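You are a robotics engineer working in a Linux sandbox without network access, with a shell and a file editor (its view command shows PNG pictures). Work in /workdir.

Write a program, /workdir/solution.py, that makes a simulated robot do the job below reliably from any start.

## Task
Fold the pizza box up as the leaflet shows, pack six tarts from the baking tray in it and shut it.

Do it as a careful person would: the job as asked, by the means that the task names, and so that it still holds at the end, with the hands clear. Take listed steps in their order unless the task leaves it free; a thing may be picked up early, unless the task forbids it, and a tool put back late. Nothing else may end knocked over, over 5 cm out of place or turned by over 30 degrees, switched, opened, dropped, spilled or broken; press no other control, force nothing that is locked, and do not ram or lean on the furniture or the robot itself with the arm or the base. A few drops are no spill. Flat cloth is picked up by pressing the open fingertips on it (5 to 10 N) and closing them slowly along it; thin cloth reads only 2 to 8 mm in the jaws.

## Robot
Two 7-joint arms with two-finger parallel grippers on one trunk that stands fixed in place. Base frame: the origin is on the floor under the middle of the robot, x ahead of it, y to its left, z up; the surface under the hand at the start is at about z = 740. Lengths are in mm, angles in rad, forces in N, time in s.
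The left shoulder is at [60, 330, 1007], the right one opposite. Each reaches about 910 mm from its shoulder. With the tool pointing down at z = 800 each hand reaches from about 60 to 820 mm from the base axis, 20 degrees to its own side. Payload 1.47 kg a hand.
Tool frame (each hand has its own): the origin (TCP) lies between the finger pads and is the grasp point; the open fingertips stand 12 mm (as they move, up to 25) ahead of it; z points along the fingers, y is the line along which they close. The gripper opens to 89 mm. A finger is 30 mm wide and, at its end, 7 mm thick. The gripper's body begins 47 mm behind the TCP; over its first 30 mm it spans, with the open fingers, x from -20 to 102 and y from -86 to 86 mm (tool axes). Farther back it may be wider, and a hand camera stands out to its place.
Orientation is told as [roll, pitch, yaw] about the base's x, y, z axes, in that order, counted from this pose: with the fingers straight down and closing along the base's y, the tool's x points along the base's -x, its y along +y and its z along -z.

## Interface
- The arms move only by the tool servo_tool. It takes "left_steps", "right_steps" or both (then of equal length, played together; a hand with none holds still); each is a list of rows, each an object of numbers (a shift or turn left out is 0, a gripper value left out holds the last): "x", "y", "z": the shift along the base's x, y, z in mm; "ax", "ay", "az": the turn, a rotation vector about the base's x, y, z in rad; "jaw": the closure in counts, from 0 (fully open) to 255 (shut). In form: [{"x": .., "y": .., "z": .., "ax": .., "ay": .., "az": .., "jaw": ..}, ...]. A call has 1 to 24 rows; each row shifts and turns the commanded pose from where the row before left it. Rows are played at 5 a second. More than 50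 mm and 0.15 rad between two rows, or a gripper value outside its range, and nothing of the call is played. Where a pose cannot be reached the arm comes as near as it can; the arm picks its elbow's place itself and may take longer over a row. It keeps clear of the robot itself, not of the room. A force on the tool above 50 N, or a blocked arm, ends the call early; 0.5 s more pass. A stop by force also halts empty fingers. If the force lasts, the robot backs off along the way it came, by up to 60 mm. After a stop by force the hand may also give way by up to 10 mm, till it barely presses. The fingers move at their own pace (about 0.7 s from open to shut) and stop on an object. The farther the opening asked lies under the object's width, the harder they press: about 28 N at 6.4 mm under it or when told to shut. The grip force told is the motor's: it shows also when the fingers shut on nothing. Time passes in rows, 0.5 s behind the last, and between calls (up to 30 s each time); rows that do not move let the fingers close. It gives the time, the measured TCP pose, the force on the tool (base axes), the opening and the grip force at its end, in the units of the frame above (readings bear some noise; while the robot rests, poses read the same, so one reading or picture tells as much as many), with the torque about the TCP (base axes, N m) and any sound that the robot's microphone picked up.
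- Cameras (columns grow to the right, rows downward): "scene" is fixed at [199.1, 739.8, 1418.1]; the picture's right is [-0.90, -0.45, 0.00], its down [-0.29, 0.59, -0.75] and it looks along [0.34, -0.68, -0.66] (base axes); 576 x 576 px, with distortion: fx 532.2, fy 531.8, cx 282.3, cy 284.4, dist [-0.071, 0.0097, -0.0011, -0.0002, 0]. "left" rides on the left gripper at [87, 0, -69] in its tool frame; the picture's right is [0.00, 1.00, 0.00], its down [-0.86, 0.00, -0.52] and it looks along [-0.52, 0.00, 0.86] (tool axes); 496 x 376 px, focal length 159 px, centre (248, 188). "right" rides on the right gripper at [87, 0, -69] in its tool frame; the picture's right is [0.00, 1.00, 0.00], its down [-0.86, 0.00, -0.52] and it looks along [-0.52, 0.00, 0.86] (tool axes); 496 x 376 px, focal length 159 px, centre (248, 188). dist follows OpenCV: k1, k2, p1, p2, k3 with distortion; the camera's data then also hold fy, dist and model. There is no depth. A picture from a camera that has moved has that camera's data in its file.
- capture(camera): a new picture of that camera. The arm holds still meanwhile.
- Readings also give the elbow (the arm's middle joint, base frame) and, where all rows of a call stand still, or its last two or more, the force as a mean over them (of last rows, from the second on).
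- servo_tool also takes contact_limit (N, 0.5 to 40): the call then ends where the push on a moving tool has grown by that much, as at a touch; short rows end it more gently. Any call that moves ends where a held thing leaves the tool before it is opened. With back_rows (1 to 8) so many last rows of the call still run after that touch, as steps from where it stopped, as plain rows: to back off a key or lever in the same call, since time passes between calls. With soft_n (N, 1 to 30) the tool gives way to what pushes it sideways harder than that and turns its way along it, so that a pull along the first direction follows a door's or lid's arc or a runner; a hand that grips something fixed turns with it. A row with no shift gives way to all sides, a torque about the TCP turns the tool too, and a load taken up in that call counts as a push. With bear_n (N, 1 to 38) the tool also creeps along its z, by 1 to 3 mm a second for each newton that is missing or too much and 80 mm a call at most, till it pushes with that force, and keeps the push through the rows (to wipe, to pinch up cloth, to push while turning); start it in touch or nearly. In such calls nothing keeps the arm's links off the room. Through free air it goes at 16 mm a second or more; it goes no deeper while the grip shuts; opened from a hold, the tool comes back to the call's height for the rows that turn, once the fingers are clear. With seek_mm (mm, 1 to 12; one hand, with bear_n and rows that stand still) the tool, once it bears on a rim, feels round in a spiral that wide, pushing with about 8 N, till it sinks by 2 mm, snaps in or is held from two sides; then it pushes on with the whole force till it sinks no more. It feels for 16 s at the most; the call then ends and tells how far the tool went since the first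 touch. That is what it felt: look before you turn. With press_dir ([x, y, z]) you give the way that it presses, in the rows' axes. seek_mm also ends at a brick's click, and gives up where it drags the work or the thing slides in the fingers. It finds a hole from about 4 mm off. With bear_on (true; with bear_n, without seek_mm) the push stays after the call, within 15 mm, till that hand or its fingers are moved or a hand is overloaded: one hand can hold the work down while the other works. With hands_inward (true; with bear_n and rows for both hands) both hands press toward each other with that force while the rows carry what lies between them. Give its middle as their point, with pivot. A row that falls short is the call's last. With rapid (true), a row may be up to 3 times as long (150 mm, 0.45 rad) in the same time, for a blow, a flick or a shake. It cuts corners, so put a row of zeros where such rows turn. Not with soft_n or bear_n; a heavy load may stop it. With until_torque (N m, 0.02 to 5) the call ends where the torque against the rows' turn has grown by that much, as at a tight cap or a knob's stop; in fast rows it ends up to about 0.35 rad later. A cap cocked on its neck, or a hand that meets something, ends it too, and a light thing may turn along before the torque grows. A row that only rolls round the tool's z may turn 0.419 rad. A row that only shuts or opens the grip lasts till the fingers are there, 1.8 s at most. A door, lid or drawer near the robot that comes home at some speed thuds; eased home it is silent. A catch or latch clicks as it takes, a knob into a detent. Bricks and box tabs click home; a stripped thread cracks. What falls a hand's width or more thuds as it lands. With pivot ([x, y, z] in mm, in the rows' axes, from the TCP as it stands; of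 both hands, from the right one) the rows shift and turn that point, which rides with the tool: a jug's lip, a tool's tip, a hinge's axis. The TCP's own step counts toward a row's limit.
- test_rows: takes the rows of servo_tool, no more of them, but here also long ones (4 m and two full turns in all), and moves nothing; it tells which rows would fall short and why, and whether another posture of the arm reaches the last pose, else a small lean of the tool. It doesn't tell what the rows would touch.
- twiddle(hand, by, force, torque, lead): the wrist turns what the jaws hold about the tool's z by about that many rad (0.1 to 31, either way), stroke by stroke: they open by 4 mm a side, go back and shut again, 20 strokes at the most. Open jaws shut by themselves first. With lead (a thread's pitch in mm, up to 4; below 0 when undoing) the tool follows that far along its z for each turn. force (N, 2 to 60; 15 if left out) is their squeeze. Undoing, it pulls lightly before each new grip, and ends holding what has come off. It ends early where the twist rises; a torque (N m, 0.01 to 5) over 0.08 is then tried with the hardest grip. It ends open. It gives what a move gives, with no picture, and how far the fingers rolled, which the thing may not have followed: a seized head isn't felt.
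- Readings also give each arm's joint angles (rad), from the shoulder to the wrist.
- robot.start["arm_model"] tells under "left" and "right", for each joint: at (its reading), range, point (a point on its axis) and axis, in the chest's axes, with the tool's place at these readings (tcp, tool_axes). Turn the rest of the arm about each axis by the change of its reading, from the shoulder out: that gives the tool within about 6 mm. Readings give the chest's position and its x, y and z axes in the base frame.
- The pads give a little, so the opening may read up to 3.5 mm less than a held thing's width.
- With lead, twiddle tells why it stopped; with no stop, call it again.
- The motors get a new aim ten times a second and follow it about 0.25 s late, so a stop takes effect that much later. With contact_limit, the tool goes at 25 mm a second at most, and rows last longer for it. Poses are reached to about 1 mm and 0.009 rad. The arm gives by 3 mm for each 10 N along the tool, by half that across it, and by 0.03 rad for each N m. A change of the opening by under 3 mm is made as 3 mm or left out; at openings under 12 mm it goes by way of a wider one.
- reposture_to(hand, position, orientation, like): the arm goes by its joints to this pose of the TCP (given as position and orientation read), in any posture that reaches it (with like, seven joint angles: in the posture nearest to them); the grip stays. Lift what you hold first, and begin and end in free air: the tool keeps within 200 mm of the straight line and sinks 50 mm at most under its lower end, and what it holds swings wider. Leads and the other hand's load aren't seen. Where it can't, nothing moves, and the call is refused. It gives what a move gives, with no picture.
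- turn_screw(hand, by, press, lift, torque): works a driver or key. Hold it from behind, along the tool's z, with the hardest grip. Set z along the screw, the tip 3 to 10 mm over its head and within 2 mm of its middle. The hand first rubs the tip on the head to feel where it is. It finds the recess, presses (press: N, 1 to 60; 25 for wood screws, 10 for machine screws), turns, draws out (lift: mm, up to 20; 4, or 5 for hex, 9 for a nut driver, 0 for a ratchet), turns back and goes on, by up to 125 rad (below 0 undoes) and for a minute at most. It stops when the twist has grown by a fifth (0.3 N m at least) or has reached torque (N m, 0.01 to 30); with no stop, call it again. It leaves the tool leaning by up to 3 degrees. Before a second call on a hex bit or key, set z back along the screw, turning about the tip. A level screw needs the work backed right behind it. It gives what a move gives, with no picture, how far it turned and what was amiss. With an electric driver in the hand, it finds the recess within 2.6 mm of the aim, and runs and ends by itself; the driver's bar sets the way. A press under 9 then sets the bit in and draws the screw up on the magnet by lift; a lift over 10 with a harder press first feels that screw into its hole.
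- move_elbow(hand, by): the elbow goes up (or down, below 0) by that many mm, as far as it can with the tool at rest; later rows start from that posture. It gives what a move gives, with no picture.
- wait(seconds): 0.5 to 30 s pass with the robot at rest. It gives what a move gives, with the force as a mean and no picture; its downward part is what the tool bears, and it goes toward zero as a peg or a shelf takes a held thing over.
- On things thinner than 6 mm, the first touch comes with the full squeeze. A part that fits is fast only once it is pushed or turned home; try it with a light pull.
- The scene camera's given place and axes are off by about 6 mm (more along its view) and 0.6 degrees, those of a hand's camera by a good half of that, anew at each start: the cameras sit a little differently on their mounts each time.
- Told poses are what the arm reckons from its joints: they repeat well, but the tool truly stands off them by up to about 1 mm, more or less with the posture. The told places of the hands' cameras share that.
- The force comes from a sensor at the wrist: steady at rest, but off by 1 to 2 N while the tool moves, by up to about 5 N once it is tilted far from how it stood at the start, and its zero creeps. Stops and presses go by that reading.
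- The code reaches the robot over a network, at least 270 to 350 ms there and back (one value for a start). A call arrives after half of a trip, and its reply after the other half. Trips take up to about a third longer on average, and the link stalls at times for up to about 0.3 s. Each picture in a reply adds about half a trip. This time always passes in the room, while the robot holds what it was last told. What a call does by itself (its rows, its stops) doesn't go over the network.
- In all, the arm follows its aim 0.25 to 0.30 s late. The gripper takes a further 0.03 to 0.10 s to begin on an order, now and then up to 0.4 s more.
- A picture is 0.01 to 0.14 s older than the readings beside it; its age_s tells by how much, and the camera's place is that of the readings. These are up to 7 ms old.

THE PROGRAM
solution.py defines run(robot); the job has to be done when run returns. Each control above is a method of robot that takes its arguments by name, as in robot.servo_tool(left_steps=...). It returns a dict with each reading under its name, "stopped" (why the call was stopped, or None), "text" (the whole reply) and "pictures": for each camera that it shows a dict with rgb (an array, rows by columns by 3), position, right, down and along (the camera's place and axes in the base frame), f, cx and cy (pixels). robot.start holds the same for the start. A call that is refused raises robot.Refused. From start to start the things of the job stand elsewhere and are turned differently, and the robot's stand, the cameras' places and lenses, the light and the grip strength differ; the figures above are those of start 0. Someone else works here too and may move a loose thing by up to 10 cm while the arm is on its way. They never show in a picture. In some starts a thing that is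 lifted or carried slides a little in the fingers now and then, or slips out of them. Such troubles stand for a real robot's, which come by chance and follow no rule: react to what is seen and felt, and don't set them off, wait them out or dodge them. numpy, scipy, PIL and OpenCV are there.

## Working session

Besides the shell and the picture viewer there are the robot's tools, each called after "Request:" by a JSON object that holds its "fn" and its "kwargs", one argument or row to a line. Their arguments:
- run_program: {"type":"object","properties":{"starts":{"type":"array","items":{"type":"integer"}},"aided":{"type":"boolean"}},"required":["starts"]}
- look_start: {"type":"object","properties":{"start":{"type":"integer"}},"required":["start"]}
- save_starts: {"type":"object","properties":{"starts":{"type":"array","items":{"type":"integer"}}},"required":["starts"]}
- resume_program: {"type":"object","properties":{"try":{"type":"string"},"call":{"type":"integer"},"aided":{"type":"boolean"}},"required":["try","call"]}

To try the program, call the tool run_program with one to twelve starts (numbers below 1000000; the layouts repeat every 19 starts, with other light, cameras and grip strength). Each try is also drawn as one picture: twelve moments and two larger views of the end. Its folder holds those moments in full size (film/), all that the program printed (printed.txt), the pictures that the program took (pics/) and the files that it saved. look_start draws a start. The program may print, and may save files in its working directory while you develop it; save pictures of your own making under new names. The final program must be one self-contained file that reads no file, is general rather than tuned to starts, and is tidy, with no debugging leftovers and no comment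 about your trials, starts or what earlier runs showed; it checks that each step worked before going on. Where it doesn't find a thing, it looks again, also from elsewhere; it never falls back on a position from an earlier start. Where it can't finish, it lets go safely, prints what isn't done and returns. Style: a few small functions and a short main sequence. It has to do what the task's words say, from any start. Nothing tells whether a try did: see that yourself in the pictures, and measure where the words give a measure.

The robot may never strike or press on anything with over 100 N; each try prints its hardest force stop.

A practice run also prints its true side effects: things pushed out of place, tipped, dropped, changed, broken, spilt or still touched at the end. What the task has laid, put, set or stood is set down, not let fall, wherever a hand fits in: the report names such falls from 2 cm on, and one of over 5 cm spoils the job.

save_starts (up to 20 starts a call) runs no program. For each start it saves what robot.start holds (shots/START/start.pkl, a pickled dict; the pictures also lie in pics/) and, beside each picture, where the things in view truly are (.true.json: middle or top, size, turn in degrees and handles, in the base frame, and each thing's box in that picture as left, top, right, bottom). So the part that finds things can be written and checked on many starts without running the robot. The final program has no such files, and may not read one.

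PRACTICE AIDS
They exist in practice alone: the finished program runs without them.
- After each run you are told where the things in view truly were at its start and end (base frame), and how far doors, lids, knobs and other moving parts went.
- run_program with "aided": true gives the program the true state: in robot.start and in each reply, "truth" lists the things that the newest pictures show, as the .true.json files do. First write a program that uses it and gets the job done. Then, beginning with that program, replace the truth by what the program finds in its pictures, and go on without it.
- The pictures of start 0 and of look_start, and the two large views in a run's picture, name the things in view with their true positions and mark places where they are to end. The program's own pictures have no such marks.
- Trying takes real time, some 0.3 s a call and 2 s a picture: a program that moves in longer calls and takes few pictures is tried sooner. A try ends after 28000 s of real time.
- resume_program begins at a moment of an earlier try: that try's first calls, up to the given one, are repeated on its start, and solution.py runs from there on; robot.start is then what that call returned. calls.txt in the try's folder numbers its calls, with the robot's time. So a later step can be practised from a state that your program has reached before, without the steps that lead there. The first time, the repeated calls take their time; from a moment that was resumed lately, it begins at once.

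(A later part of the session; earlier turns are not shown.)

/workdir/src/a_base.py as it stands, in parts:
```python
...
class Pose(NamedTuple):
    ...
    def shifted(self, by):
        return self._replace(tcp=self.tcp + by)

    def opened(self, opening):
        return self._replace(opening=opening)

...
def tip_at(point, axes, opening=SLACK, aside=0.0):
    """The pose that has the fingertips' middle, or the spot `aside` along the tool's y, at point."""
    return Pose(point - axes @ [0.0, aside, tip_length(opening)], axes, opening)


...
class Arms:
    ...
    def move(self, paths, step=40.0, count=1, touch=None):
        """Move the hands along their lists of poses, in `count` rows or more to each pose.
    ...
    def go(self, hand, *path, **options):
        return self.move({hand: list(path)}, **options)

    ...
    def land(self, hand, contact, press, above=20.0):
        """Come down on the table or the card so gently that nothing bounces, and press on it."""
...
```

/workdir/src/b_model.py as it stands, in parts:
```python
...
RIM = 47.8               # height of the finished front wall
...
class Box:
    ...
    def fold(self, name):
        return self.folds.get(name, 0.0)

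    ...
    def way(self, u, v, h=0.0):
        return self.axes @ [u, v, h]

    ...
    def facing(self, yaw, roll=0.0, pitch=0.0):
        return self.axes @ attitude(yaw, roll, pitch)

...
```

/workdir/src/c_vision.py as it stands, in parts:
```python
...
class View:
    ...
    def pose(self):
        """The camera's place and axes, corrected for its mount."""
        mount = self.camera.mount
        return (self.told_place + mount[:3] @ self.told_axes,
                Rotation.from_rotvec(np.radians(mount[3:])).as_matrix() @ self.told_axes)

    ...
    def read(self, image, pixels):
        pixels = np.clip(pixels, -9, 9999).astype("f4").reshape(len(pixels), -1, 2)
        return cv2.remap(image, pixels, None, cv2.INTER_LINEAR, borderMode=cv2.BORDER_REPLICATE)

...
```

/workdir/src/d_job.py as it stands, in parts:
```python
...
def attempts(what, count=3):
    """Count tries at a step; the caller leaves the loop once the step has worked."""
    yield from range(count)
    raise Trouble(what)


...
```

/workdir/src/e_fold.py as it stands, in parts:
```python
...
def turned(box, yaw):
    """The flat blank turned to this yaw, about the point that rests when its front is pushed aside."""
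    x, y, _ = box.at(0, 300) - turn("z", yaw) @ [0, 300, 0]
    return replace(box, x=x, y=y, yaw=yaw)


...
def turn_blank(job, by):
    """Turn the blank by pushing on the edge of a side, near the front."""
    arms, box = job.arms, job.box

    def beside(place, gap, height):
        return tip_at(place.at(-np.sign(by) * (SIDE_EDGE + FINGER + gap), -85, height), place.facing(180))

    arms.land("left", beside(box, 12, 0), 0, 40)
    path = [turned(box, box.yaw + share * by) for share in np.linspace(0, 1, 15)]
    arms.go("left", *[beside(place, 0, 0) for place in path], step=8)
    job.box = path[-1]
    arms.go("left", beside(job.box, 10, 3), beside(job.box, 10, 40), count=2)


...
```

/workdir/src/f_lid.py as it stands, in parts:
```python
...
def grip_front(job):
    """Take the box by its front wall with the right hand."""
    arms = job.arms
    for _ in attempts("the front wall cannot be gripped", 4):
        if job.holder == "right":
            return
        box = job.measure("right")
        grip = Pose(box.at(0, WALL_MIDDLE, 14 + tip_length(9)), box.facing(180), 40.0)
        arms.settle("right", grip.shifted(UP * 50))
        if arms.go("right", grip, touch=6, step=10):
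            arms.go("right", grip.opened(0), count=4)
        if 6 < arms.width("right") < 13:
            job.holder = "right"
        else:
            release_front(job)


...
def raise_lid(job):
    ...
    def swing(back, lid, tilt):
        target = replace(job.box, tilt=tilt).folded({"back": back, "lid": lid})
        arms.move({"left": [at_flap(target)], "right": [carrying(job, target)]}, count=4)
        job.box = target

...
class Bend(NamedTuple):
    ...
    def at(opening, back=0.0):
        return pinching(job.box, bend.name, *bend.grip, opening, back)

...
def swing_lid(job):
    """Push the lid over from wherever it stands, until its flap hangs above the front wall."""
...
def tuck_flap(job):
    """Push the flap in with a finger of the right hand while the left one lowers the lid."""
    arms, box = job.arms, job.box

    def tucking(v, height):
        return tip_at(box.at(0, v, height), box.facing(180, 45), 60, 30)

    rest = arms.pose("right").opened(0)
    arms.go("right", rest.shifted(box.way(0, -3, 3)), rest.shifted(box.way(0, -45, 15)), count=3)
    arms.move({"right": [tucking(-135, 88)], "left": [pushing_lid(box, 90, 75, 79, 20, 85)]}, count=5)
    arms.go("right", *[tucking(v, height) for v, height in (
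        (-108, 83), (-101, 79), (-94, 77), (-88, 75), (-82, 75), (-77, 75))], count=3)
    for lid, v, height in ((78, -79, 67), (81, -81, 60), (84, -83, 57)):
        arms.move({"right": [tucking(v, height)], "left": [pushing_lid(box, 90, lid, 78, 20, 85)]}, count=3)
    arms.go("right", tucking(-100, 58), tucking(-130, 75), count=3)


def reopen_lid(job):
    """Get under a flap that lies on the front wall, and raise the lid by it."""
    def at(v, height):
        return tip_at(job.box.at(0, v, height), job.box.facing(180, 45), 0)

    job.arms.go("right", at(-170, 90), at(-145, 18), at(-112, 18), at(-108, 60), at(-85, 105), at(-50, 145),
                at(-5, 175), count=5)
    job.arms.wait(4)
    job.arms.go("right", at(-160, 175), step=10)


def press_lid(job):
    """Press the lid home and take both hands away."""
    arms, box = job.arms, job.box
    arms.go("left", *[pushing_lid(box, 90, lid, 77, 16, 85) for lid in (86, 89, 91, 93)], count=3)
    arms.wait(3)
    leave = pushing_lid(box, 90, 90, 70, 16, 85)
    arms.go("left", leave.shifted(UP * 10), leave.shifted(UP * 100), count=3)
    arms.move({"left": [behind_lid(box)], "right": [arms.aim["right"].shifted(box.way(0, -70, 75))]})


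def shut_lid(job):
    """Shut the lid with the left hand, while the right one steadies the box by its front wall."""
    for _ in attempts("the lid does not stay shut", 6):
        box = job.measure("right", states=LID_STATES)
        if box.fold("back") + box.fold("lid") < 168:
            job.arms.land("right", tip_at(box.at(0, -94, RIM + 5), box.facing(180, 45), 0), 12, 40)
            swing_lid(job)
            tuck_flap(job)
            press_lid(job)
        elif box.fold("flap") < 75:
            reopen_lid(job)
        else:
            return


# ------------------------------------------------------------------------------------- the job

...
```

```bash
cd /workdir && cat mont | head -20; W=330 ./lg - | grep -E '^(379|38[0-9]) ' | cut -c1-330 | tail -3; ls runs/089_start9/pics | tail -8; python3 -c "
import cv2,numpy as np,glob
fs=sorted(glob.glob('runs/089_start9/pics/*.png'))[-3:]
ims=[cv2.imread(f) for f in fs]; ims=[cv2.resize(i,(int(i.shape[1]*450/i.shape[0]),450)) for i in ims]; cv2.imwrite('tmp/a.png',np.hstack(ims))"
```

```text
#!/usr/bin/env python3
import sys,glob,cv2,numpy as np
# mont [run] [cols] [scale]
runs=sorted(glob.glob('/workdir/runs/*'))
a=sys.argv[1:]
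run=runs[-1] if not a or a[0]=='-' else [r for r in runs if r.split('/')[-1].startswith(a[0])][0]
cols=int(a[1]) if len(a)>1 else 3; sc=float(a[2]) if len(a)>2 else 1.2
f=[x for x in sorted(glob.glob(run+'/pics/*.png')) if '/000_' not in x]
if len(a)>3: f=eval('f['+a[3]+']') if ':' in a[3] else [f[int(i)] for i in a[3].split(',')]
W,H=int(496*sc),int(376*sc); ims=[]
for x in f:
    im=cv2.imread(x)
    if 'scene' not in x: im=im[::-1,::-1]
    s=min(W/im.shape[1],H/im.shape[0]); im=cv2.resize(im,None,fx=s,fy=s,interpolation=cv2.INTER_CUBIC)
    im=(255*(im/255.)**0.7).astype('u1')
    o=np.zeros((H,W,3),'u1'); o[:im.shape[0],:im.shape[1]]=im[:H,:W]; cv2.putText(o,x.split('/')[-1][:-4],(3,15),0,0.5,(0,0,255),1); ims.append(o)
while len(ims)%cols: ims.append(np.zeros((H,W,3),'u1'))
cv2.imwrite('/workdir/tmp/a.png',np.vstack([np.hstack(ims[i:i+cols]) for i in range(0,len(ims),cols)]))
387  R 437,-42,807 F1,-2,11 w0.0    
388  L 439,203,935 F0,0,-0 w0.0    
389  L 439,116,918 F0,0,0 w0.0 STOP row 7 (right): force on tool passed its lim   T(494,114,753) T(384,115,753) T(437,94,753) T(495,39,753) T(381,41,753) T(438,18,753) LID=61 box=438,62,741,y0,t0
435_right.json
435_right.png
441_left.json
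441_left.png
442_right.json
442_right.png
444_scene.json
444_scene.png
```

View /workdir/tmp/a.png

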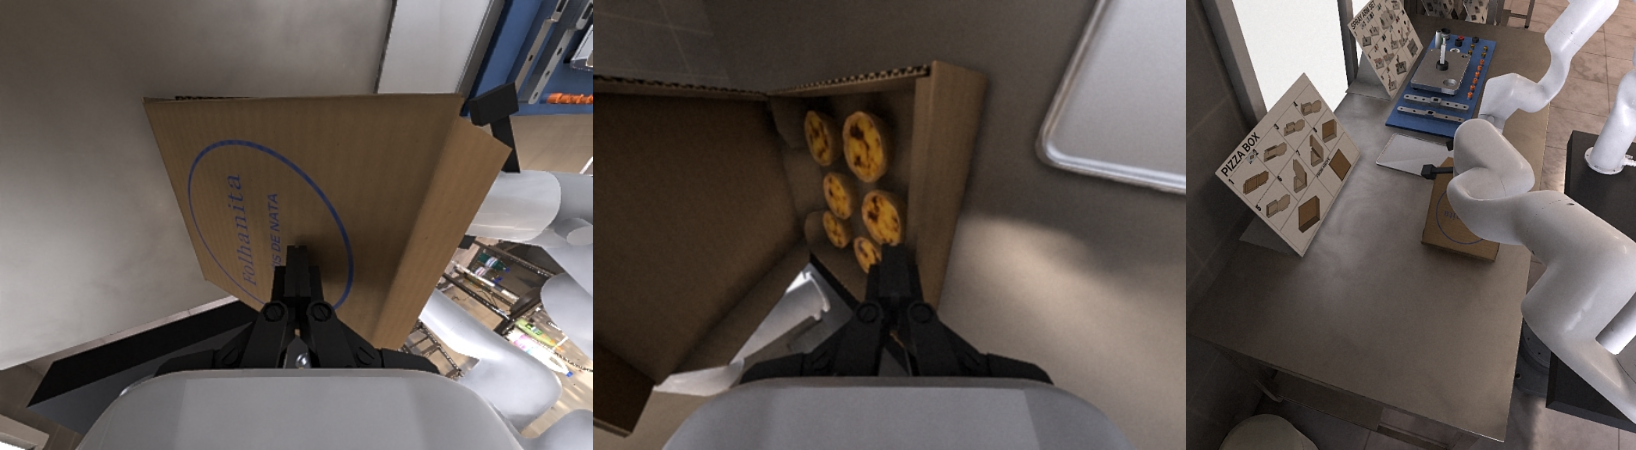

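```bash
cd /workdir && python3 - <<'E'
p='src/f_lid.py'; s=open(p).read()
old=s[s.index("def reopen_lid(job):"):s.index("def press_lid(job):")]
s=s.replace(old,'''def lift_flap(job):
    """Get under a flap that lies on the front wall, and raise it above the wall."""
    job.arms.go("right", *[tip_at(job.box.at(0, v, height), job.box.facing(180, 45), 0) for v, height in (
        (-170, 90), (-145, 18), (-112, 18), (-110, 53), (-110, 53), (-150, 53))], count=4)


''')
old=s[s.index('''        if box.fold("back") + box.fold("lid") < 168'''):s.index('''# ------------------------------------------------------------------------------------- the job''')]
new='''        down = box.fold("back") + box.fold("lid") > 168
        if down and box.fold("flap") > 75:
            return
        if down:
            swing_lid(job)
            lift_flap(job)
        else:
            arms.land("right", tip_at(box.at(0, -94, RIM + 5), box.facing(180, 45), 0), 12, 40)
            swing_lid(job)
            rest = arms.pose("right").opened(0)
            arms.go("right", rest.shifted(box.way(0, -3, 3)), rest.shifted(box.way(0, -45, 15)), count=3)
        tuck_flap(job)
        press_lid(job)


'''
s=s.replace(old,new).replace('''    for _ in attempts("the lid does not stay shut", 6)''','''    arms = job.arms
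    for _ in attempts("the lid does not stay shut", 4)''')
s=s.replace('''    rest = arms.pose("right").opened(0)
    arms.go("right", rest.shifted(box.way(0, -3, 3)), rest.shifted(box.way(0, -45, 15)), count=3)
    arms.move(''','''    arms.move(''')
open(p,'w').write(s)
E
cat > tmp/x.py <<'E'
_tuck=tuck_flap; _n=[0]
def tuck_flap(job):
    _n[0]+=1
    if _n[0]>1: return _tuck(job)
E
./mk "RESUME=('083_start9',8)" "$(cat tmp/x.py)" "_att=attempts" "def attempts(w,c=3): return _att(w,3)" "def persist(job,step): step(job); return True"
```

```text
(no output)
```

Request:
{"fn": "resume_program", "kwargs": {
  "try": "083_start9",
  "call": 361,
  "aided": true
}}

```text
start 9: the program ran to its end; ended at 912 s after 36 calls; force stops 0; side effects: none; picture: runs/090_start9/film.png
truly, at the start (base frame, mm): pizza box middle [586.0, 153.0, 741.0], turned 3.0 degrees; tart middle [707.0, -206.0, 754.0], turned 12.0 degrees; pizza box inside top [586.0, 155.0, 743.0], turned 3.0 degrees; tart middle [628.0, -118.0, 754.0], turned -159.0 degrees; tart middle [711.0, -123.0, 754.0], turned -45.0 degrees; tart middle [623.0, -201.0, 754.0], turned -102.0 degrees; tart middle [539.0, -196.0, 754.0], turned 144.0 degrees; tart middle [544.0, -113.0, 754.0], turned 87.0 degrees; pizza box left side middle [467.0, 147.0, 741.0], turned to 0.0 degrees (shut 90.0, open 0.0); pizza box left back ear middle [461.0, 271.0, 741.0], turned to 0.0 degrees (shut 90.0, open 0.0); pizza box left front ear middle [473.0, 21.0, 741.0], turned to -0.0 degrees (shut 90.0, open 0.0); pizza box back wall middle [580.0, 277.0, 741.0], turned to -0.0 degrees (shut 90.0, open 0.0); pizza box front wall middle [592.0, 29.0, 741.0], turned to -0.0 degrees (shut 90.0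, open 0.0); pizza box wall top middle [593.0, 3.0, 741.0], turned to 0.0 degrees (shut 90.0, open 0.0); pizza box inner wall middle [594.0, -22.0, 741.0], turned to 0.0 degrees (shut 90.0, open 0.0); pizza box left lid wing middle [465.0, 394.0, 741.0], turned to 0.0 degrees (shut 90.0, open 0.0)
truly, at the end (base frame, mm): pizza box middle [437.0, 69.0, 741.0], turned 0.0 degrees; tart middle [493.0, 120.0, 753.0], turned 143.0 degrees; pizza box inside top [437.0, 71.0, 743.0], turned 0.0 degrees; tart middle [383.0, 120.0, 753.0], turned 86.0 degrees; tart middle [436.0, 99.0, 753.0], turned -102.0 degrees; tart middle [494.0, 43.0, 753.0], turned -159.0 degrees; tart middle [380.0, 45.0, 753.0], turned 11.0 degrees; tart middle [437.0, 24.0, 753.0], turned -45.0 degrees; pizza box wall top middle [437.0, -29.0, 786.0], turned to 92.5 degrees (shut 90.0, open 0.0); pizza box front wall middle [437.0, -33.0, 764.0], turned to 89.4 degrees (shut 90.0, open 0.0); pizza box inner wall middle [437.0, -25.0, 764.0], turned to 86.6 degrees (shut 90.0, open 0.0); pizza box lid flap middle [437.0, -21.0, 762.0], turned to 85.0 degrees (shut 90.0, open 0.0); pizza box lid middle [437.0, 76.0, 783.0], turned to 94.6 degrees (shut 90.0, open 0.0); pizza box left lid wing middle [344.0, 74.0, 766.0], turned to 87.7 degrees (shut 90.0, open 0.0); pizza box left side middle [340.0, 70.0, 764.0], turned to 90.1 degrees (shut 90.0, open 0.0); pizza box right lid wing middle [530.0, 74.0, 766.0], turned to 87.7 degrees (shut 90.0, open 0.0)
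truly, parts that move: pizza box left side turns from 90 (shut) to 0 (open) degrees: 0 at the start, 0 to 90.2 on the way, 90.1 at the end; pizza box left back ear turns from 90 (shut) to 0 (open) degrees: 0 at the start, 0 to 90 on the way, 89.4 at the end; pizza box left front ear turns from 90 (shut) to 0 (open) degrees: -0 at the start, -0 to -0 on the way, -0 at the end; pizza box back wall turns from 90 (shut) to 0 (open) degrees: -0 at the start, -0 to 90.6 on the way, 87.3 at the end; pizza box front wall turns from 90 (shut) to 0 (open) degrees: -0 at the start, -0 to 89.4 on the way, 89.4 at the end; pizza box wall top turns from 90 (shut) to 0 (open) degrees: 0 at the start, 0 to 92.6 on the way, 92.5 at the end; pizza box inner wall turns from 90 (shut) to 0 (open) degrees: 0 at the start, 0 to 86.6 on the way, 86.6 at the end; pizza box left lid wing turns from 90 (shut) to 0 (open) degrees: 0 at the start, 0 to 87.8 on the way, 87.7 at the end
```

```bash
cd /workdir && W=120 ./lg - | tail -n +18
```

```text
376  L 410,428,1030 F0,0,0 w9.5 R 437,-158,897 F0,-2,1 w0.0    
377  R 399,-41,1010 F0,-0,0 w9.9    
378 cap right    
   MEAS right 438.4,67.5,y0.0  err 1.4 -0.5 0.0  q0.97
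379  L 439,98,833 F0,0,-1 w0.0    
380  L 438,109,852 F0,0,-0 w0.0    
381  L 438,146,827 F0,0,0 w85.7    
382  L 439,143,820 F0,0,0 w85.7    
383  R 438,-69,810 F1,-2,1 w0.0    BW=84 LID=72
384  R 438,-100,810 F1,-2,1 w0.0    
385  L 438,138,807 F-0,0,1 w85.7 R 438,-61,864 F0,-2,1 w59.8    BW=86 LID=79
386  R 438,-4,850 F1,-6,0 w61.2    FL=105 box=437,69,741,y0,t0
387  L 439,139,804 F-1,2,3 w86.4 R 438,-6,843 F1,-5,1 w60.9    LID=81
388  L 439,138,800 F-2,2,4 w86.7 R 438,-8,836 F1,-5,0 w60.9    FL=102 LID=83
389  L 439,137,797 F-2,4,7 w87.7 R 438,-10,832 F1,-5,-1 w60.9    FL=99
390  R 438,-56,851 F0,-2,1 w60.5    FL=90 LID=85
391  L 439,136,796 F0,0,0 w85.7 STOP row 4 (left): held thing left tool; command   LID=88
392  L 438,136,785 F0,0,2 w86.0 R 438,-56,851 F0,-2,1 w59.8    FL=85 LID=95
393 wait    
394  L 437,143,888 F-0,0,-0 w85.7    
395  L 407,427,1030 F1,1,0 w9.2 R 438,-125,926 F0,-3,1 w59.8    
396  R 398,-42,1009 F0,-1,0 w8.8    
397 cap right    
   MEAS right 439.5,69.2,y-0.1  err 2.5 0.2 -0.1  q0.94
=== DONE 397 {'FL': 85, 'WT': 93, 'LW': 88, 'FW': 89, 'IW': 86, 'LID': 95, 'RW': 87, 'LS': 90, 'box': '437,69,741,y0,t0'
```

```bash
cd /workdir && ./mk
```

```text
(no output)
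```

Request:
{"fn": "run_program", "kwargs": {
  "starts": [14,15,16,17,18,1006],
  "aided": true
}}

```text
start 14: the program ran to its end; ended at 896 s after 390 calls; force stops 0; side effects: none; picture: runs/091_start14/film.png
truly, at the start (base frame, mm): pizza box middle [558.0, 186.0, 741.0], turned -12.0 degrees; tart middle [500.0, -64.0, 754.0], turned 85.0 degrees; pizza box inside top [558.0, 188.0, 743.0], turned -12.0 degrees; tart middle [583.0, -72.0, 754.0], turned -161.0 degrees; tart middle [492.0, -147.0, 754.0], turned 142.0 degrees; tart middle [667.0, -80.0, 754.0], turned -47.0 degrees; tart middle [659.0, -162.0, 754.0], turned 10.0 degrees; tart middle [575.0, -154.0, 754.0], turned -104.0 degrees; pizza box left front ear middle [414.0, 88.0, 741.0], turned to -0.0 degrees (shut 90.0, open 0.0); pizza box left side middle [441.0, 212.0, 741.0], turned to 0.0 degrees (shut 90.0, open 0.0); pizza box front wall middle [531.0, 65.0, 741.0], turned to -0.0 degrees (shut 90.0, open 0.0); pizza box wall top middle [525.0, 40.0, 741.0], turned to 0.0 degrees (shut 90.0, open 0.0); pizza box inner wall middle [520.0, 15.0, 741.0], turned to 0.0 degrees (shut 90.0, open 0.0); pizza box left back ear middle [468.0, 333.0, 741.0], turned to 0.0 degrees (shut 90.0, open 0.0); pizza box back wall middle [585.0, 308.0, 741.0], turned to -0.0 degrees (shut 90.0, open 0.0); pizza box right front ear middle [647.0, 37.0, 741.0], turned to -0.0 degrees (shut 90.0, open 0.0)
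truly, at the end (base frame, mm): pizza box middle [438.0, 112.0, 741.0], turned 0.0 degrees; tart middle [494.0, 162.0, 753.0], turned 141.0 degrees; pizza box inside top [438.0, 114.0, 743.0], turned 0.0 degrees; tart middle [381.0, 162.0, 753.0], turned 85.0 degrees; pizza box wall top middle [437.0, 13.0, 786.0], turned to 92.6 degrees (shut 90.0, open 0.0); pizza box front wall middle [437.0, 10.0, 764.0], turned to 89.4 degrees (shut 90.0, open 0.0); pizza box inner wall middle [437.0, 17.0, 764.0], turned to 86.5 degrees (shut 90.0, open 0.0); pizza box lid flap middle [437.0, 22.0, 762.0], turned to 85.0 degrees (shut 90.0, open 0.0); pizza box lid middle [438.0, 119.0, 783.0], turned to 94.6 degrees (shut 90.0, open 0.0); pizza box right front ear middle [505.0, 13.0, 764.0], turned to 89.6 degrees (shut 90.0, open 0.0); pizza box left lid wing middle [345.0, 117.0, 766.0], turned to 87.7 degrees (shut 90.0, open 0.0); pizza box left side middle [341.0, 113.0, 764.0], turned to 90.0 degrees (shut 90.0, open 0.0); pizza box right lid wing middle [531.0, 116.0, 766.0], turned to 87.7 degrees (shut 90.0, open 0.0); pizza box right side middle [534.0, 111.0, 764.0], turned to 90.0 degrees (shut 90.0, open 0.0); pizza box left back ear middle [367.0, 211.0, 764.0], turned to 89.4 degrees (shut 90.0, open 0.0); pizza box back wall middle [438.0, 215.0, 764.0], turned to 87.3 degrees (shut 90.0, open 0.0)
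truly, parts that move: pizza box left front ear turns from 90 (shut) to 0 (open) degrees: -0 at the start, -53.6 to 151.9 on the way, 89.6 at the end; pizza box left side turns from 90 (shut) to 0 (open) degrees: 0 at the start, 0 to 153 on the way, 90 at the end; pizza box front wall turns from 90 (shut) to 0 (open) degrees: -0 at the start, -0 to 90.7 on the way, 89.4 at the end; pizza box wall top turns from 90 (shut) to 0 (open) degrees: 0 at the start, 0 to 98.5 on the way, 92.6 at the end; pizza box inner wall turns from 90 (shut) to 0 (open) degrees: 0 at the start, 0 to 108.8 on the way, 86.5 at the end; pizza box left back ear turns from 90 (shut) to 0 (open) degrees: 0 at the start, -53.5 to 150.3 on the way, 89.4 at the end; pizza box back wall turns from 90 (shut) to 0 (open) degrees: -0 at the start, -2.4 to 90.6 on the way, 87.3 at the end; pizza box right front ear turns from 90 (shut) to 0 (open) degrees: -0 at the start, -73.3 to 150.7 on the way, 89.6 at the end

start 15: the program ran to its end; ended at 131 s after 60 calls; force stops 3, the hardest at 50 N; side effects: none; picture: runs/091_start15/film.png
truly, at the start (base frame, mm): pizza box middle [562.0, 205.0, 741.0], turned -23.0 degrees; tart middle [611.0, -82.0, 754.0], turned -154.0 degrees; pizza box inside top [562.0, 206.0, 743.0], turned -23.0 degrees; tart middle [614.0, -165.0, 754.0], turned -97.0 degrees; tart middle [530.0, -168.0, 754.0], turned 149.0 degrees; tart middle [695.0, -79.0, 754.0], turned -40.0 degrees; tart middle [528.0, -85.0, 754.0], turned 92.0 degrees; tart middle [698.0, -162.0, 754.0], turned 17.0 degrees; pizza box left front ear middle [403.0, 134.0, 741.0], turned to -0.0 degrees (shut 90.0, open 0.0); pizza box left side middle [452.0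, 251.0, 741.0], turned to 0.0 degrees (shut 90.0, open 0.0); pizza box front wall middle [513.0, 90.0, 741.0], turned to -0.0 degrees (shut 90.0, open 0.0); pizza box wall top middle [503.0, 66.0, 741.0], turned to 0.0 degrees (shut 90.0, open 0.0); pizza box inner wall middle [493.0, 43.0, 741.0], turned to 0.0 degrees (shut 90.0, open 0.0); pizza box left back ear middle [501.0, 365.0, 741.0], turned to 0.0 degrees (shut 90.0, open 0.0); pizza box back wall middle [610.0, 319.0, 741.0], turned to -0.0 degrees (shut 90.0, open 0.0); pizza box right front ear middle [622.0, 41.0, 741.0], turned to -0.0 degrees (shut 90.0, open 0.0)
truly, at the end (base frame, mm): pizza box middle [492.0, 227.0, 742.0], turned -22.0 degrees; tart middle [611.0, -82.0, 754.0], turned -154.0 degrees; pizza box inside top [493.0, 229.0, 743.0], turned -22.0 degrees; tart middle [614.0, -165.0, 754.0], turned -97.0 degrees; tart middle [530.0, -168.0, 754.0], turned 149.0 degrees; tart middle [695.0, -79.0, 754.0], turned -40.0 degrees; tart middle [528.0, -85.0, 754.0], turned 92.0 degrees; tart middle [698.0, -162.0, 754.0], turned 17.0 degrees; pizza box left front ear middle [334.0, 155.0, 742.0], turned to 0.2 degrees (shut 90.0, open 0.0); pizza box left side middle [382.0, 272.0, 742.0], turned to -0.0 degrees (shut 90.0, open 0.0); pizza box front wall middle [446.0, 112.0, 742.0], turned to 0.1 degrees (shut 90.0, open 0.0); pizza box wall top middle [436.0, 88.0, 742.0], turned to 0.0 degrees (shut 90.0, open 0.0); pizza box inner wall middle [426.0, 65.0, 742.0], turned to 0.0 degrees (shut 90.0, open 0.0); pizza box left back ear middle [429.0, 387.0, 742.0], turned to 0.1 degrees (shut 90.0, open 0.0); pizza box back wall middle [539.0, 342.0, 742.0], turned to -0.0 degrees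 (shut 90.0, open 0.0); pizza box right front ear middle [555.0, 65.0, 742.0], turned to 0.0 degrees (shut 90.0, open 0.0)
truly, parts that move: pizza box left front ear turns from 90 (shut) to 0 (open) degrees: -0 at the start, -0 to 0.2 on the way, 0.2 at the end; pizza box left side turns from 90 (shut) to 0 (open) degrees: 0 at the start, 0 to 0.1 on the way, -0 at the end; pizza box front wall turns from 90 (shut) to 0 (open) degrees: -0 at the start, -0 to 0.1 on the way, 0.1 at the end; pizza box wall top turns from 90 (shut) to 0 (open) degrees: 0 at the start, 0 to 0 on the way, 0 at the end; pizza box inner wall turns from 90 (shut) to 0 (open) degrees: 0 at the start, 0 to 0 on the way, 0 at the end; pizza box left back ear turns from 90 (shut) to 0 (open) degrees: 0 at the start, 0 to 0.1 on the way, 0.1 at the end; pizza box back wall turns from 90 (shut) to 0 (open) degrees: -0 at the start, -0 to -0 on the way, -0 at the end; pizza box right front ear turns from 90 (shut) to 0 (open) degrees: -0 at the start, -0 to -0 on the way, 0 at the end
Letting go: a move was stopped: stopped in row 5 (left hand): the force on the tool passed its limit at 50 N (th
Letting go: a move was stopped: stopped in row 7 (left hand): the force on the tool passed its limit at 50 N (th
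Letting go: a move was stopped: stopped in row 7 (left hand): the force on the tool passed its limit at 50 N (th

start 16: the program ran to its end; ended at 133 s after 60 calls; force stops 3, the hardest at 50 N; side effects: none; picture: runs/091_start16/film.png
truly, at the start (base frame, mm): pizza box middle [528.0, 144.0, 741.0], turned -20.0 degrees; tart middle [676.0, -207.0, 754.0], turned 18.0 degrees; pizza box inside top [529.0, 146.0, 743.0], turned -20.0 degrees; tart middle [588.0, -128.0, 754.0], turned -153.0 degrees; tart middle [592.0, -211.0, 754.0], turned -96.0 degrees; tart middle [504.0, -132.0, 754.0], turned 93.0 degrees; tart middle [672.0, -125.0, 754.0], turned -39.0 degrees; tart middle [508.0, -215.0, 754.0], turned 150.0 degrees; rinse arm middle [605.0, -360.0, 762.0], turned 0.0 degrees; wash arm middle [605.0, -435.0, 764.0], turned 0.0 degrees; baking tray middle [590.0, -170.0, 744.0], turned 93.0 degrees; wash nozzle middle [495.0, -515.0, 764.0], turned -90.0 degrees; pizza box left front ear middle [373.0, 65.0, 741.0], turned to -0.0 degrees (shut 90.0, open 0.0); pizza box left side middle [416.0, 185.0, 741.0], turned to 0.0 degrees (shut 90.0, open 0.0); pizza box front wall middle [486.0, 27.0, 741.0], turned to -0.0 degrees (shut 90.0, open 0.0); wash nozzle middle [495.0, -565.0, 764.0], turned -90.0 degrees
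truly, at the end (base frame, mm): pizza box middle [476.0, 177.0, 742.0], turned -22.0 degrees; tart middle [676.0, -207.0, 754.0], turned 18.0 degrees; pizza box inside top [477.0, 178.0, 743.0], turned -22.0 degrees; tart middle [588.0, -128.0, 754.0], turned -153.0 degrees; tart middle [592.0, -211.0, 754.0], turned -96.0 degrees; tart middle [504.0, -132.0, 754.0], turned 93.0 degrees; tart middle [672.0, -125.0, 754.0], turned -39.0 degrees; tart middle [508.0, -215.0, 754.0], turned 150.0 degrees; pizza box left front ear middle [318.0, 103.0, 742.0], turned to 0.1 degrees (shut 90.0, open 0.0); pizza box left side middle [365.0, 221.0, 742.0], turned to -0.0 degrees (shut 90.0, open 0.0); pizza box front wall middle [430.0, 61.0, 742.0], turned to 0.0 degrees (shut 90.0, open 0.0); pizza box wall top middle [420.0, 37.0, 742.0], turned to 0.0 degrees (shut 90.0, open 0.0); pizza box inner wall middle [410.0, 14.0, 742.0], turned to 0.0 degrees (shut 90.0, open 0.0); pizza box left back ear middle [412.0, 336.0, 742.0], turned to 0.2 degrees (shut 90.0, open 0.0); pizza box back wall middle [522.0, 292.0, 742.0], turned to -0.0 degrees (shut 90.0, open 0.0); pizza box right front ear middle [539.0, 15.0, 742.0], turned to 0.0 degrees (shut 90.0, open 0.0)
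truly, parts that move: pizza box left front ear turns from 90 (shut) to 0 (open) degrees: -0 at the start, -0 to 0.1 on the way, 0.1 at the end; pizza box left side turns from 90 (shut) to 0 (open) degrees: 0 at the start, 0 to 0.2 on the way, -0 at the end; pizza box front wall turns from 90 (shut) to 0 (open) degrees: -0 at the start, -0 to -0 on the way, 0 at the end; pizza box wall top turns from 90 (shut) to 0 (open) degrees: 0 at the start, 0 to 0 on the way, 0 at the end; pizza box right front ear turns from 90 (shut) to 0 (open) degrees: -0 at the start, -0 to -0 on the way, 0 at the end; pizza box inner wall turns from 90 (shut) to 0 (open) degrees: 0 at the start, 0 to 0 on the way, 0 at the end; pizza box right side turns from 90 (shut) to 0 (open) degrees: 0 at the start, 0 to 0.2 on the way, 0.2 at the end; pizza box back wall turns from 90 (shut) to 0 (open) degrees: -0 at the start, -0 to -0 on the way, -0 at the end
Letting go: a move was stopped: stopped in row 4 (left hand): the force on the tool passed its limit at 50 N (th
Letting go: a move was stopped: stopped in row 4 (left hand): the force on the tool passed its limit at 50 N (th
Letting go: a move was stopped: stopped in row 8 (left hand): the force on the tool passed its limit at 50 N (th

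start 17: the program ran to its end; ended at 127 s after 60 calls; force stops 3, the hardest at 50 N; side effects: none; picture: runs/091_start17/film.png
truly, at the start (base frame, mm): pizza box middle [575.0, 205.0, 741.0], turned -23.0 degrees; tart middle [581.0, -73.0, 754.0], turned -154.0 degrees; pizza box inside top [576.0, 207.0, 743.0], turned -23.0 degrees; tart middle [583.0, -156.0, 754.0], turned -97.0 degrees; tart middle [499.0, -159.0, 754.0], turned 149.0 degrees; tart middle [667.0, -154.0, 754.0], turned 17.0 degrees; tart middle [665.0, -71.0, 754.0], turned -40.0 degrees; tart middle [497.0, -76.0, 754.0], turned 92.0 degrees; pizza box left front ear middle [416.0, 136.0, 741.0], turned to -0.0 degrees (shut 90.0, open 0.0); pizza box left side middle [466.0, 252.0, 741.0], turned to 0.0 degrees (shut 90.0, open 0.0); pizza box front wall middle [526.0, 91.0, 741.0], turned to -0.0 degrees (shut 90.0, open 0.0); pizza box wall top middle [516.0, 67.0, 741.0], turned to 0.0 degrees (shut 90.0, open 0.0); pizza box inner wall middle [506.0, 44.0, 741.0], turned to 0.0 degrees (shut 90.0, open 0.0); rinse arm middle [605.0, -310.0, 762.0], turned 0.0 degrees; baking tray middle [582.0, -115.0, 744.0], turned 92.0 degrees; pizza box left back ear middle [515.0, 366.0, 741.0], turned to 0.0 degrees (shut 90.0, open 0.0)
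truly, at the end (base frame, mm): pizza box middle [474.0, 245.0, 741.0], turned -28.0 degrees; tart middle [581.0, -73.0, 754.0], turned -154.0 degrees; pizza box inside top [475.0, 247.0, 743.0], turned -28.0 degrees; tart middle [583.0, -156.0, 754.0], turned -97.0 degrees; tart middle [499.0, -159.0, 754.0], turned 149.0 degrees; tart middle [667.0, -154.0, 754.0], turned 17.0 degrees; tart middle [665.0, -71.0, 754.0], turned -40.0 degrees; tart middle [497.0, -76.0, 754.0], turned 92.0 degrees; pizza box left front ear middle [309.0, 190.0, 742.0], turned to -0.0 degrees (shut 90.0, open 0.0); pizza box left side middle [369.0, 302.0, 742.0], turned to 0.1 degrees (shut 90.0, open 0.0); pizza box front wall middle [416.0, 136.0, 742.0], turned to 0.1 degrees (shut 90.0, open 0.0); pizza box wall top middle [403.0, 113.0, 742.0], turned to -0.0 degrees (shut 90.0, open 0.0); pizza box inner wall middle [391.0, 91.0, 742.0], turned to -0.0 degrees (shut 90.0, open 0.0); pizza box left back ear middle [428.0, 410.0, 742.0], turned to 0.2 degrees (shut 90.0, open 0.0); pizza box back wall middle [533.0, 355.0, 742.0], turned to 0.0 degrees (shut 90.0, open 0.0); pizza box right front ear middle [519.0, 77.0, 742.0], turned to -0.0 degrees (shut 90.0, open 0.0)
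truly, parts that move: pizza box left front ear turns from 90 (shut) to 0 (open) degrees: -0 at the start, -0 to -0 on the way, -0 at the end; pizza box left side turns from 90 (shut) to 0 (open) degrees: 0 at the start, 0 to 0.1 on the way, 0.1 at the end; pizza box front wall turns from 90 (shut) to 0 (open) degrees: -0 at the start, -0 to 0.1 on the way, 0.1 at the end; pizza box wall top turns from 90 (shut) to 0 (open) degrees: 0 at the start, 0 to 0 on the way, -0 at the end; pizza box inner wall turns from 90 (shut) to 0 (open) degrees: 0 at the start, 0 to 0 on the way, -0 at the end; pizza box left back ear turns from 90 (shut) to 0 (open) degrees: 0 at the start, 0 to 0.2 on the way, 0.2 at the end; pizza box right front ear turns from 90 (shut) to 0 (open) degrees: -0 at the start, -0 to -0 on the way, -0 at the end; pizza box back wall turns from 90 (shut) to 0 (open) degrees: -0 at the start, -0 to -0 on the way, 0 at the end
Letting go: a move was stopped: stopped in row 4 (left hand): the force on the tool passed its limit at 50 N (th
Letting go: a move was stopped: stopped in row 3 (left hand): the force on the tool passed its limit at 50 N (th
Letting go: a move was stopped: stopped in row 3 (left hand): the force on the tool passed its limit at 50 N (th

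start 18: the program ran to its end; ended at 969 s after 403 calls; force stops 1, the hardest at 50 N; side effects: none; picture: runs/091_start18/film.png
truly, at the start (base frame, mm): pizza box middle [562.0, 315.0, 741.0], turned -16.0 degrees; tart middle [565.0, -17.0, 754.0], turned -160.0 degrees; pizza box inside top [563.0, 317.0, 743.0], turned -16.0 degrees; tart middle [482.0, -12.0, 754.0], turned 86.0 degrees; tart middle [560.0, -100.0, 754.0], turned -103.0 degrees; tart middle [644.0, -105.0, 754.0], turned 11.0 degrees; tart middle [649.0, -22.0, 754.0], turned -46.0 degrees; tart middle [476.0, -95.0, 754.0], turned 143.0 degrees; rinse arm middle [605.0, -260.0, 762.0], turned 0.0 degrees; wash arm middle [605.0, -335.0, 764.0], turned 0.0 degrees; baking tray middle [563.0, -59.0, 744.0], turned 86.0 degrees; wash nozzle middle [495.0, -415.0, 764.0], turned -90.0 degrees; pizza box left front ear middle [413.0, 225.0, 741.0], turned to -0.0 degrees (shut 90.0, open 0.0); wash nozzle middle [495.0, -465.0, 764.0], turned -90.0 degrees; pizza box inner wall middle [515.0, 146.0, 741.0], turned to 0.0 degrees (shut 90.0, open 0.0); pizza box wall top middle [521.0, 170.0, 741.0], turned to 0.0 degrees (shut 90.0, open 0.0)
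truly, at the end (base frame, mm): pizza box middle [438.0, 169.0, 741.0], turned 0.0 degrees; tart middle [496.0, 218.0, 753.0], turned 143.0 degrees; pizza box inside top [438.0, 171.0, 743.0], turned 0.0 degrees; tart middle [382.0, 218.0, 753.0], turned 86.0 degrees; tart middle [437.0, 125.0, 753.0], turned -45.0 degrees; pizza box wall top middle [438.0, 71.0, 786.0], turned to 92.5 degrees (shut 90.0, open 0.0); pizza box front wall middle [438.0, 67.0, 764.0], turned to 89.4 degrees (shut 90.0, open 0.0); pizza box inner wall middle [438.0, 74.0, 764.0], turned to 86.6 degrees (shut 90.0, open 0.0); pizza box lid flap middle [438.0, 79.0, 762.0], turned to 85.3 degrees (shut 90.0, open 0.0); pizza box lid middle [438.0, 176.0, 783.0], turned to 94.4 degrees (shut 90.0, open 0.0); pizza box left lid wing middle [345.0, 174.0, 766.0], turned to 87.7 degrees (shut 90.0, open 0.0); pizza box left side middle [342.0, 170.0, 764.0], turned to 90.1 degrees (shut 90.0, open 0.0); pizza box right lid wing middle [531.0, 173.0, 766.0], turned to 87.7 degrees (shut 90.0, open 0.0); pizza box right side middle [534.0, 169.0, 764.0], turned to 90.2 degrees (shut 90.0, open 0.0); pizza box left back ear middle [367.0, 268.0, 764.0], turned to 89.4 degrees (shut 90.0, open 0.0); pizza box back wall middle [438.0, 272.0, 764.0], turned to 87.5 degrees (shut 90.0, open 0.0)
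truly, parts that move: pizza box left front ear turns from 90 (shut) to 0 (open) degrees: -0 at the start, -60.4 to 151.2 on the way, 89.6 at the end; pizza box inner wall turns from 90 (shut) to 0 (open) degrees: 0 at the start, 0 to 109.7 on the way, 86.6 at the end; pizza box wall top turns from 90 (shut) to 0 (open) degrees: 0 at the start, 0 to 98.5 on the way, 92.5 at the end; pizza box front wall turns from 90 (shut) to 0 (open) degrees: -0 at the start, -0 to 90.7 on the way, 89.4 at the end; pizza box right front ear turns from 90 (shut) to 0 (open) degrees: -0 at the start, -73.3 to 152.6 on the way, 89.6 at the end; pizza box left side turns from 90 (shut) to 0 (open) degrees: 0 at the start, 0 to 154.9 on the way, 90.1 at the end; pizza box back wall turns from 90 (shut) to 0 (open) degrees: -0 at the start, -2.4 to 90.6 on the way, 87.5 at the end; pizza box left back ear turns from 90 (shut) to 0 (open) degrees: 0 at the start, -60.4 to 151 on the way, 89.4 at the end
Letting go: a move was stopped: stopped in row 4 (left hand): the force on the tool passed its limit at 50 N (th

start 1006: the program ran to its end; ended at 973 s after 427 calls; force stops 1, the hardest at 50 N; side effects: none; picture: runs/091_start1006/film.png
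truly, at the start (base frame, mm): pizza box middle [562.0, 315.0, 741.0], turned -16.0 degrees; tart middle [565.0, -17.0, 754.0], turned -160.0 degrees; pizza box inside top [563.0, 317.0, 743.0], turned -16.0 degrees; tart middle [482.0, -12.0, 754.0], turned 86.0 degrees; tart middle [560.0, -100.0, 754.0], turned -103.0 degrees; tart middle [644.0, -105.0, 754.0], turned 11.0 degrees; tart middle [649.0, -22.0, 754.0], turned -46.0 degrees; tart middle [476.0, -95.0, 754.0], turned 143.0 degrees; pizza box left front ear middle [413.0, 225.0, 741.0], turned to -0.0 degrees (shut 90.0, open 0.0); pizza box wall top middle [521.0, 170.0, 741.0], turned to 0.0 degrees (shut 90.0, open 0.0); pizza box inner wall middle [515.0, 146.0, 741.0], turned to 0.0 degrees (shut 90.0, open 0.0); pizza box front wall middle [528.0, 195.0, 741.0], turned to -0.0 degrees (shut 90.0, open 0.0); pizza box left side middle [447.0, 347.0, 741.0], turned to 0.0 degrees (shut 90.0, open 0.0); baking tray middle [563.0, -59.0, 744.0], turned 86.0 degrees; pizza box right front ear middle [642.0, 161.0, 741.0], turned to -0.0 degrees (shut 90.0, open 0.0); rinse arm middle [605.0, -260.0, 762.0], turned 0.0 degrees
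truly, at the end (base frame, mm): pizza box middle [438.0, 173.0, 741.0], turned 0.0 degrees; tart middle [493.0, 223.0, 753.0], turned 144.0 degrees; pizza box inside top [438.0, 174.0, 743.0], turned 0.0 degrees; tart middle [380.0, 222.0, 753.0], turned 81.0 degrees; pizza box wall top middle [439.0, 74.0, 786.0], turned to 92.2 degrees (shut 90.0, open 0.0); pizza box front wall middle [439.0, 71.0, 764.0], turned to 89.4 degrees (shut 90.0, open 0.0); pizza box inner wall middle [439.0, 78.0, 764.0], turned to 86.9 degrees (shut 90.0, open 0.0); pizza box lid flap middle [439.0, 83.0, 762.0], turned to 85.0 degrees (shut 90.0, open 0.0); pizza box lid middle [438.0, 180.0, 783.0], turned to 94.6 degrees (shut 90.0, open 0.0); pizza box right front ear middle [506.0, 74.0, 764.0], turned to 89.6 degrees (shut 90.0, open 0.0); pizza box left lid wing middle [346.0, 177.0, 766.0], turned to 87.7 degrees (shut 90.0, open 0.0); pizza box left side middle [342.0, 173.0, 764.0], turned to 89.9 degrees (shut 90.0, open 0.0); pizza box right lid wing middle [531.0, 177.0, 766.0], turned to 87.7 degrees (shut 90.0, open 0.0); pizza box right side middle [535.0, 173.0, 764.0], turned to 90.0 degrees (shut 90.0, open 0.0); pizza box left back ear middle [367.0, 271.0, 764.0], turned to 89.4 degrees (shut 90.0, open 0.0); pizza box back wall middle [438.0, 275.0, 764.0], turned to 87.3 degrees (shut 90.0, open 0.0)
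truly, parts that move: pizza box left front ear turns from 90 (shut) to 0 (open) degrees: -0 at the start, -60.7 to 150.8 on the way, 89.6 at the end; pizza box wall top turns from 90 (shut) to 0 (open) degrees: 0 at the start, 0 to 98.4 on the way, 92.2 at the end; pizza box inner wall turns from 90 (shut) to 0 (open) degrees: 0 at the start, 0 to 110 on the way, 86.9 at the end; pizza box front wall turns from 90 (shut) to 0 (open) degrees: -0 at the start, -0 to 90.7 on the way, 89.4 at the end; pizza box left side turns from 90 (shut) to 0 (open) degrees: 0 at the start, 0 to 155.1 on the way, 89.9 at the end; pizza box right front ear turns from 90 (shut) to 0 (open) degrees: -0 at the start, -72.3 to 151.7 on the way, 89.6 at the end; pizza box back wall turns from 90 (shut) to 0 (open) degrees: -0 at the start, -2.4 to 90.5 on the way, 87.3 at the end; pizza box left back ear turns from 90 (shut) to 0 (open) degrees: 0 at the start, -60.7 to 150.5 on the way, 89.4 at the end
Letting go: a move was stopped: stopped in row 16 (left hand): the force on the tool passed its limit at 50 N (t
```

```bash
cd /workdir && W=130 ./sm
```

```text
## /workdir/runs/091_start1006 0@0 1@54 2@99 3@159 4@195 5@225 6@266 7@269 8@403 
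19  L 309,263,765 F0,0,1 w8.0 STOP row 16 (left): force on tool passed its lim   box=485,308,742,y-16,t0
PRINT Letting go: a move was stopped: stopped in row 16 (left hand): the force on the tool passed its limit at 50 N (the readings 
=== DONE 427 {'box': '438,173,741,y0,t0', 'LS': 89, 'LB': 90, 'LF': 91, 'RS': 90, 'RB': 90, 'RF': 90, 'IW': 86, 'WT': 92, 'FW': 90
## /workdir/runs/091_start14 0@0 1@37 2@82 3@127 4@164 5@194 6@235 7@238 8@366 
=== DONE 390 {'box': '438,112,741,y0,t0', 'LS': 90, 'LB': 90, 'LF': 90, 'RS': 90, 'RB': 90, 'RF': 90, 'IW': 86, 'WT': 93, 'FW': 90
## /workdir/runs/091_start15 0@0 
19  L 288,232,765 F0,0,1 w8.8 STOP row 5 (left): force on tool passed its limi   box=469,235,742,y-26,t0
PRINT Letting go: a move was stopped: stopped in row 5 (left hand): the force on the tool passed its limit at 50 N (the readings a
36  L 304,215,765 F0,0,1 w8.8 STOP row 7 (left): force on tool passed its limi   box=482,231,742,y-24,t0
PRINT Letting go: a move was stopped: stopped in row 7 (left hand): the force on the tool passed its limit at 50 N (the readings a
53  L 315,208,765 F0,0,0 w8.8 STOP row 7 (left): force on tool passed its limi   box=492,227,742,y-22,t0
PRINT Letting go: a move was stopped: stopped in row 7 (left hand): the force on the tool passed its limit at 50 N (the readings a
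=== FAIL Traceback (most recent call last):
## /workdir/runs/091_start16 0@0 
19  L 287,168,765 F0,0,1 w8.8 STOP row 4 (left): force on tool passed its limi   box=464,180,742,y-24,t0
PRINT Letting go: a move was stopped: stopped in row 4 (left hand): the force on the tool passed its limit at 50 N (the readings a
36  L 285,168,765 F0,0,0 w8.8 STOP row 4 (left): force on tool passed its limi   
PRINT Letting go: a move was stopped: stopped in row 4 (left hand): the force on the tool passed its limit at 50 N (the readings a
53  L 298,155,765 F0,0,0 w8.8 STOP row 8 (left): force on tool passed its limi   box=476,177,742,y-22,t0
PRINT Letting go: a move was stopped: stopped in row 8 (left hand): the force on the tool passed its limit at 50 N (the readings a
=== FAIL Traceback (most recent call last):
## /workdir/runs/091_start17 0@0 
19  L 292,250,765 F0,0,0 w3.1 STOP row 4 (left): force on tool passed its limi   
PRINT Letting go: a move was stopped: stopped in row 4 (left hand): the force on the tool passed its limit at 50 N (the readings a
36  L 283,254,765 F0,-0,0 w8.4 STOP row 3 (left): force on tool passed its limi   
PRINT Letting go: a move was stopped: stopped in row 3 (left hand): the force on the tool passed its limit at 50 N (the readings a
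53  L 289,249,765 F0,0,0 w8.4 STOP row 3 (left): force on tool passed its limi   
PRINT Letting go: a move was stopped: stopped in row 3 (left hand): the force on the tool passed its limit at 50 N (the readings a
=== FAIL Traceback (most recent call last):
## /workdir/runs/091_start18 0@0 1@60 2@105 3@150 4@186 5@216 6@257 7@260 8@379 
19  L 288,284,765 F0,0,0 w8.4 STOP row 4 (left): force on tool passed its limi   box=465,309,742,y-20,t0
PRINT Letting go: a move was stopped: stopped in row 4 (left hand): the force on the tool passed its limit at 50 N (the readings a
=== DONE 403 {'box': '438,169,741,y0,t0', 'LS': 89, 'LB': 90, 'LF': 90, 'RS': 90, 'RB': 90, 'RF': 91, 'IW': 86, 'WT': 92, 'FW': 89
```

```bash
cd /workdir && W=120 ./lg 091 16 | sed -n '9,28p'; grep -h -A3 -E '^[0-9]+  L (6[0-9][0-9]|7[0-9][0-9]),[0-9-]+,7(69|70|71) F' runs/083_start10/log.txt | head -8 | cut -c1-100
```

```text
6  R 540,-123,970 F0,0,0 w8.8    
7 cap right    
8  R 429,-301,1000 F0,0,0 w8.8    
9  L 535,277,890 F0,0,1 w8.8    
10 cap left    
   MEAS left 529.9,146.2,y-19.8  err 1.9 2.2 0.2  q0.92
11  L 546,164,776 F0,0,0 w8.8    
12  L 547,164,771 F1,-1,6 w8.8    
13  L 474,212,771 F3,-1,7 w8.8    box=464,180,741,y-24,t0
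14  L 470,213,792 F0,0,0 w8.8    box=463,180,742,y-24,t0
15  L 486,314,890 F0,0,0 w8.8    
16 cap left    
   MEAS left 464.6,183.0,y-24.2  err 1.6 3.0 -0.2  q0.90
17  L 275,174,769 F0,0,0 w8.8    
18  L 276,174,765 F0,0,2 w8.8    
19  L 287,168,765 F0,0,1 w8.8 STOP row 4 (left): force on tool passed its limi   box=464,180,742,y-24,t0
PRINT Letting go: a move was stopped: stopped in row 4 (left hand): the force on the tool passed its limit at 50 N (the 
20  L 287,168,767 F0,0,0 w8.8    
21  L 287,168,940 F0,0,0 w8.8    
22  R 429,-301,1002 F0,0,0 w8.8    
27  L 715,212,769 F0,0,0 w8.0    
28  L 715,212,765 F0,0,0 w8.0    
29  L 618,131,765 F0,0,0 w8.0    box=448,183,742,y12,t0
30  L 591,115,765 F0,0,0 w8.0    box=425,180,742,y7,t0
--
40  L 709,154,769 F0,0,0 w8.0    
41  L 711,153,765 F0,0,1 w8.0    
42  L 597,101,765 F0,0,0 w8.0    box=444,192,742,y-3,t0
```

```bash
cd /workdir && python3 - <<'E'
p='src/e_fold.py'; s=open(p).read()
old=s[s.index('''    arms.land("left", beside(box, 12, 0), 0, 40)'''):s.index('''    job.box = path[-1]''')]
new='''    arms.land("left", beside(box, 10, 0), 3, 40)
    height = arms.pose("left").tcp[2] - beside(box, 10, 0).tcp[2] + 1.1       # just off the table, as felt
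    arms.go("left", beside(box, 10, height), beside(box, 0, height), count=3)
    path = [turned(box, box.yaw + share * by) for share in np.linspace(0, 1, 15)]
    arms.go("left", *[beside(place, 0, height) for place in path], step=8)
'''
s=s.replace(old,new); open(p,'w').write(s)
E
./mk "STOP=1"
```

```text
(no output)
```

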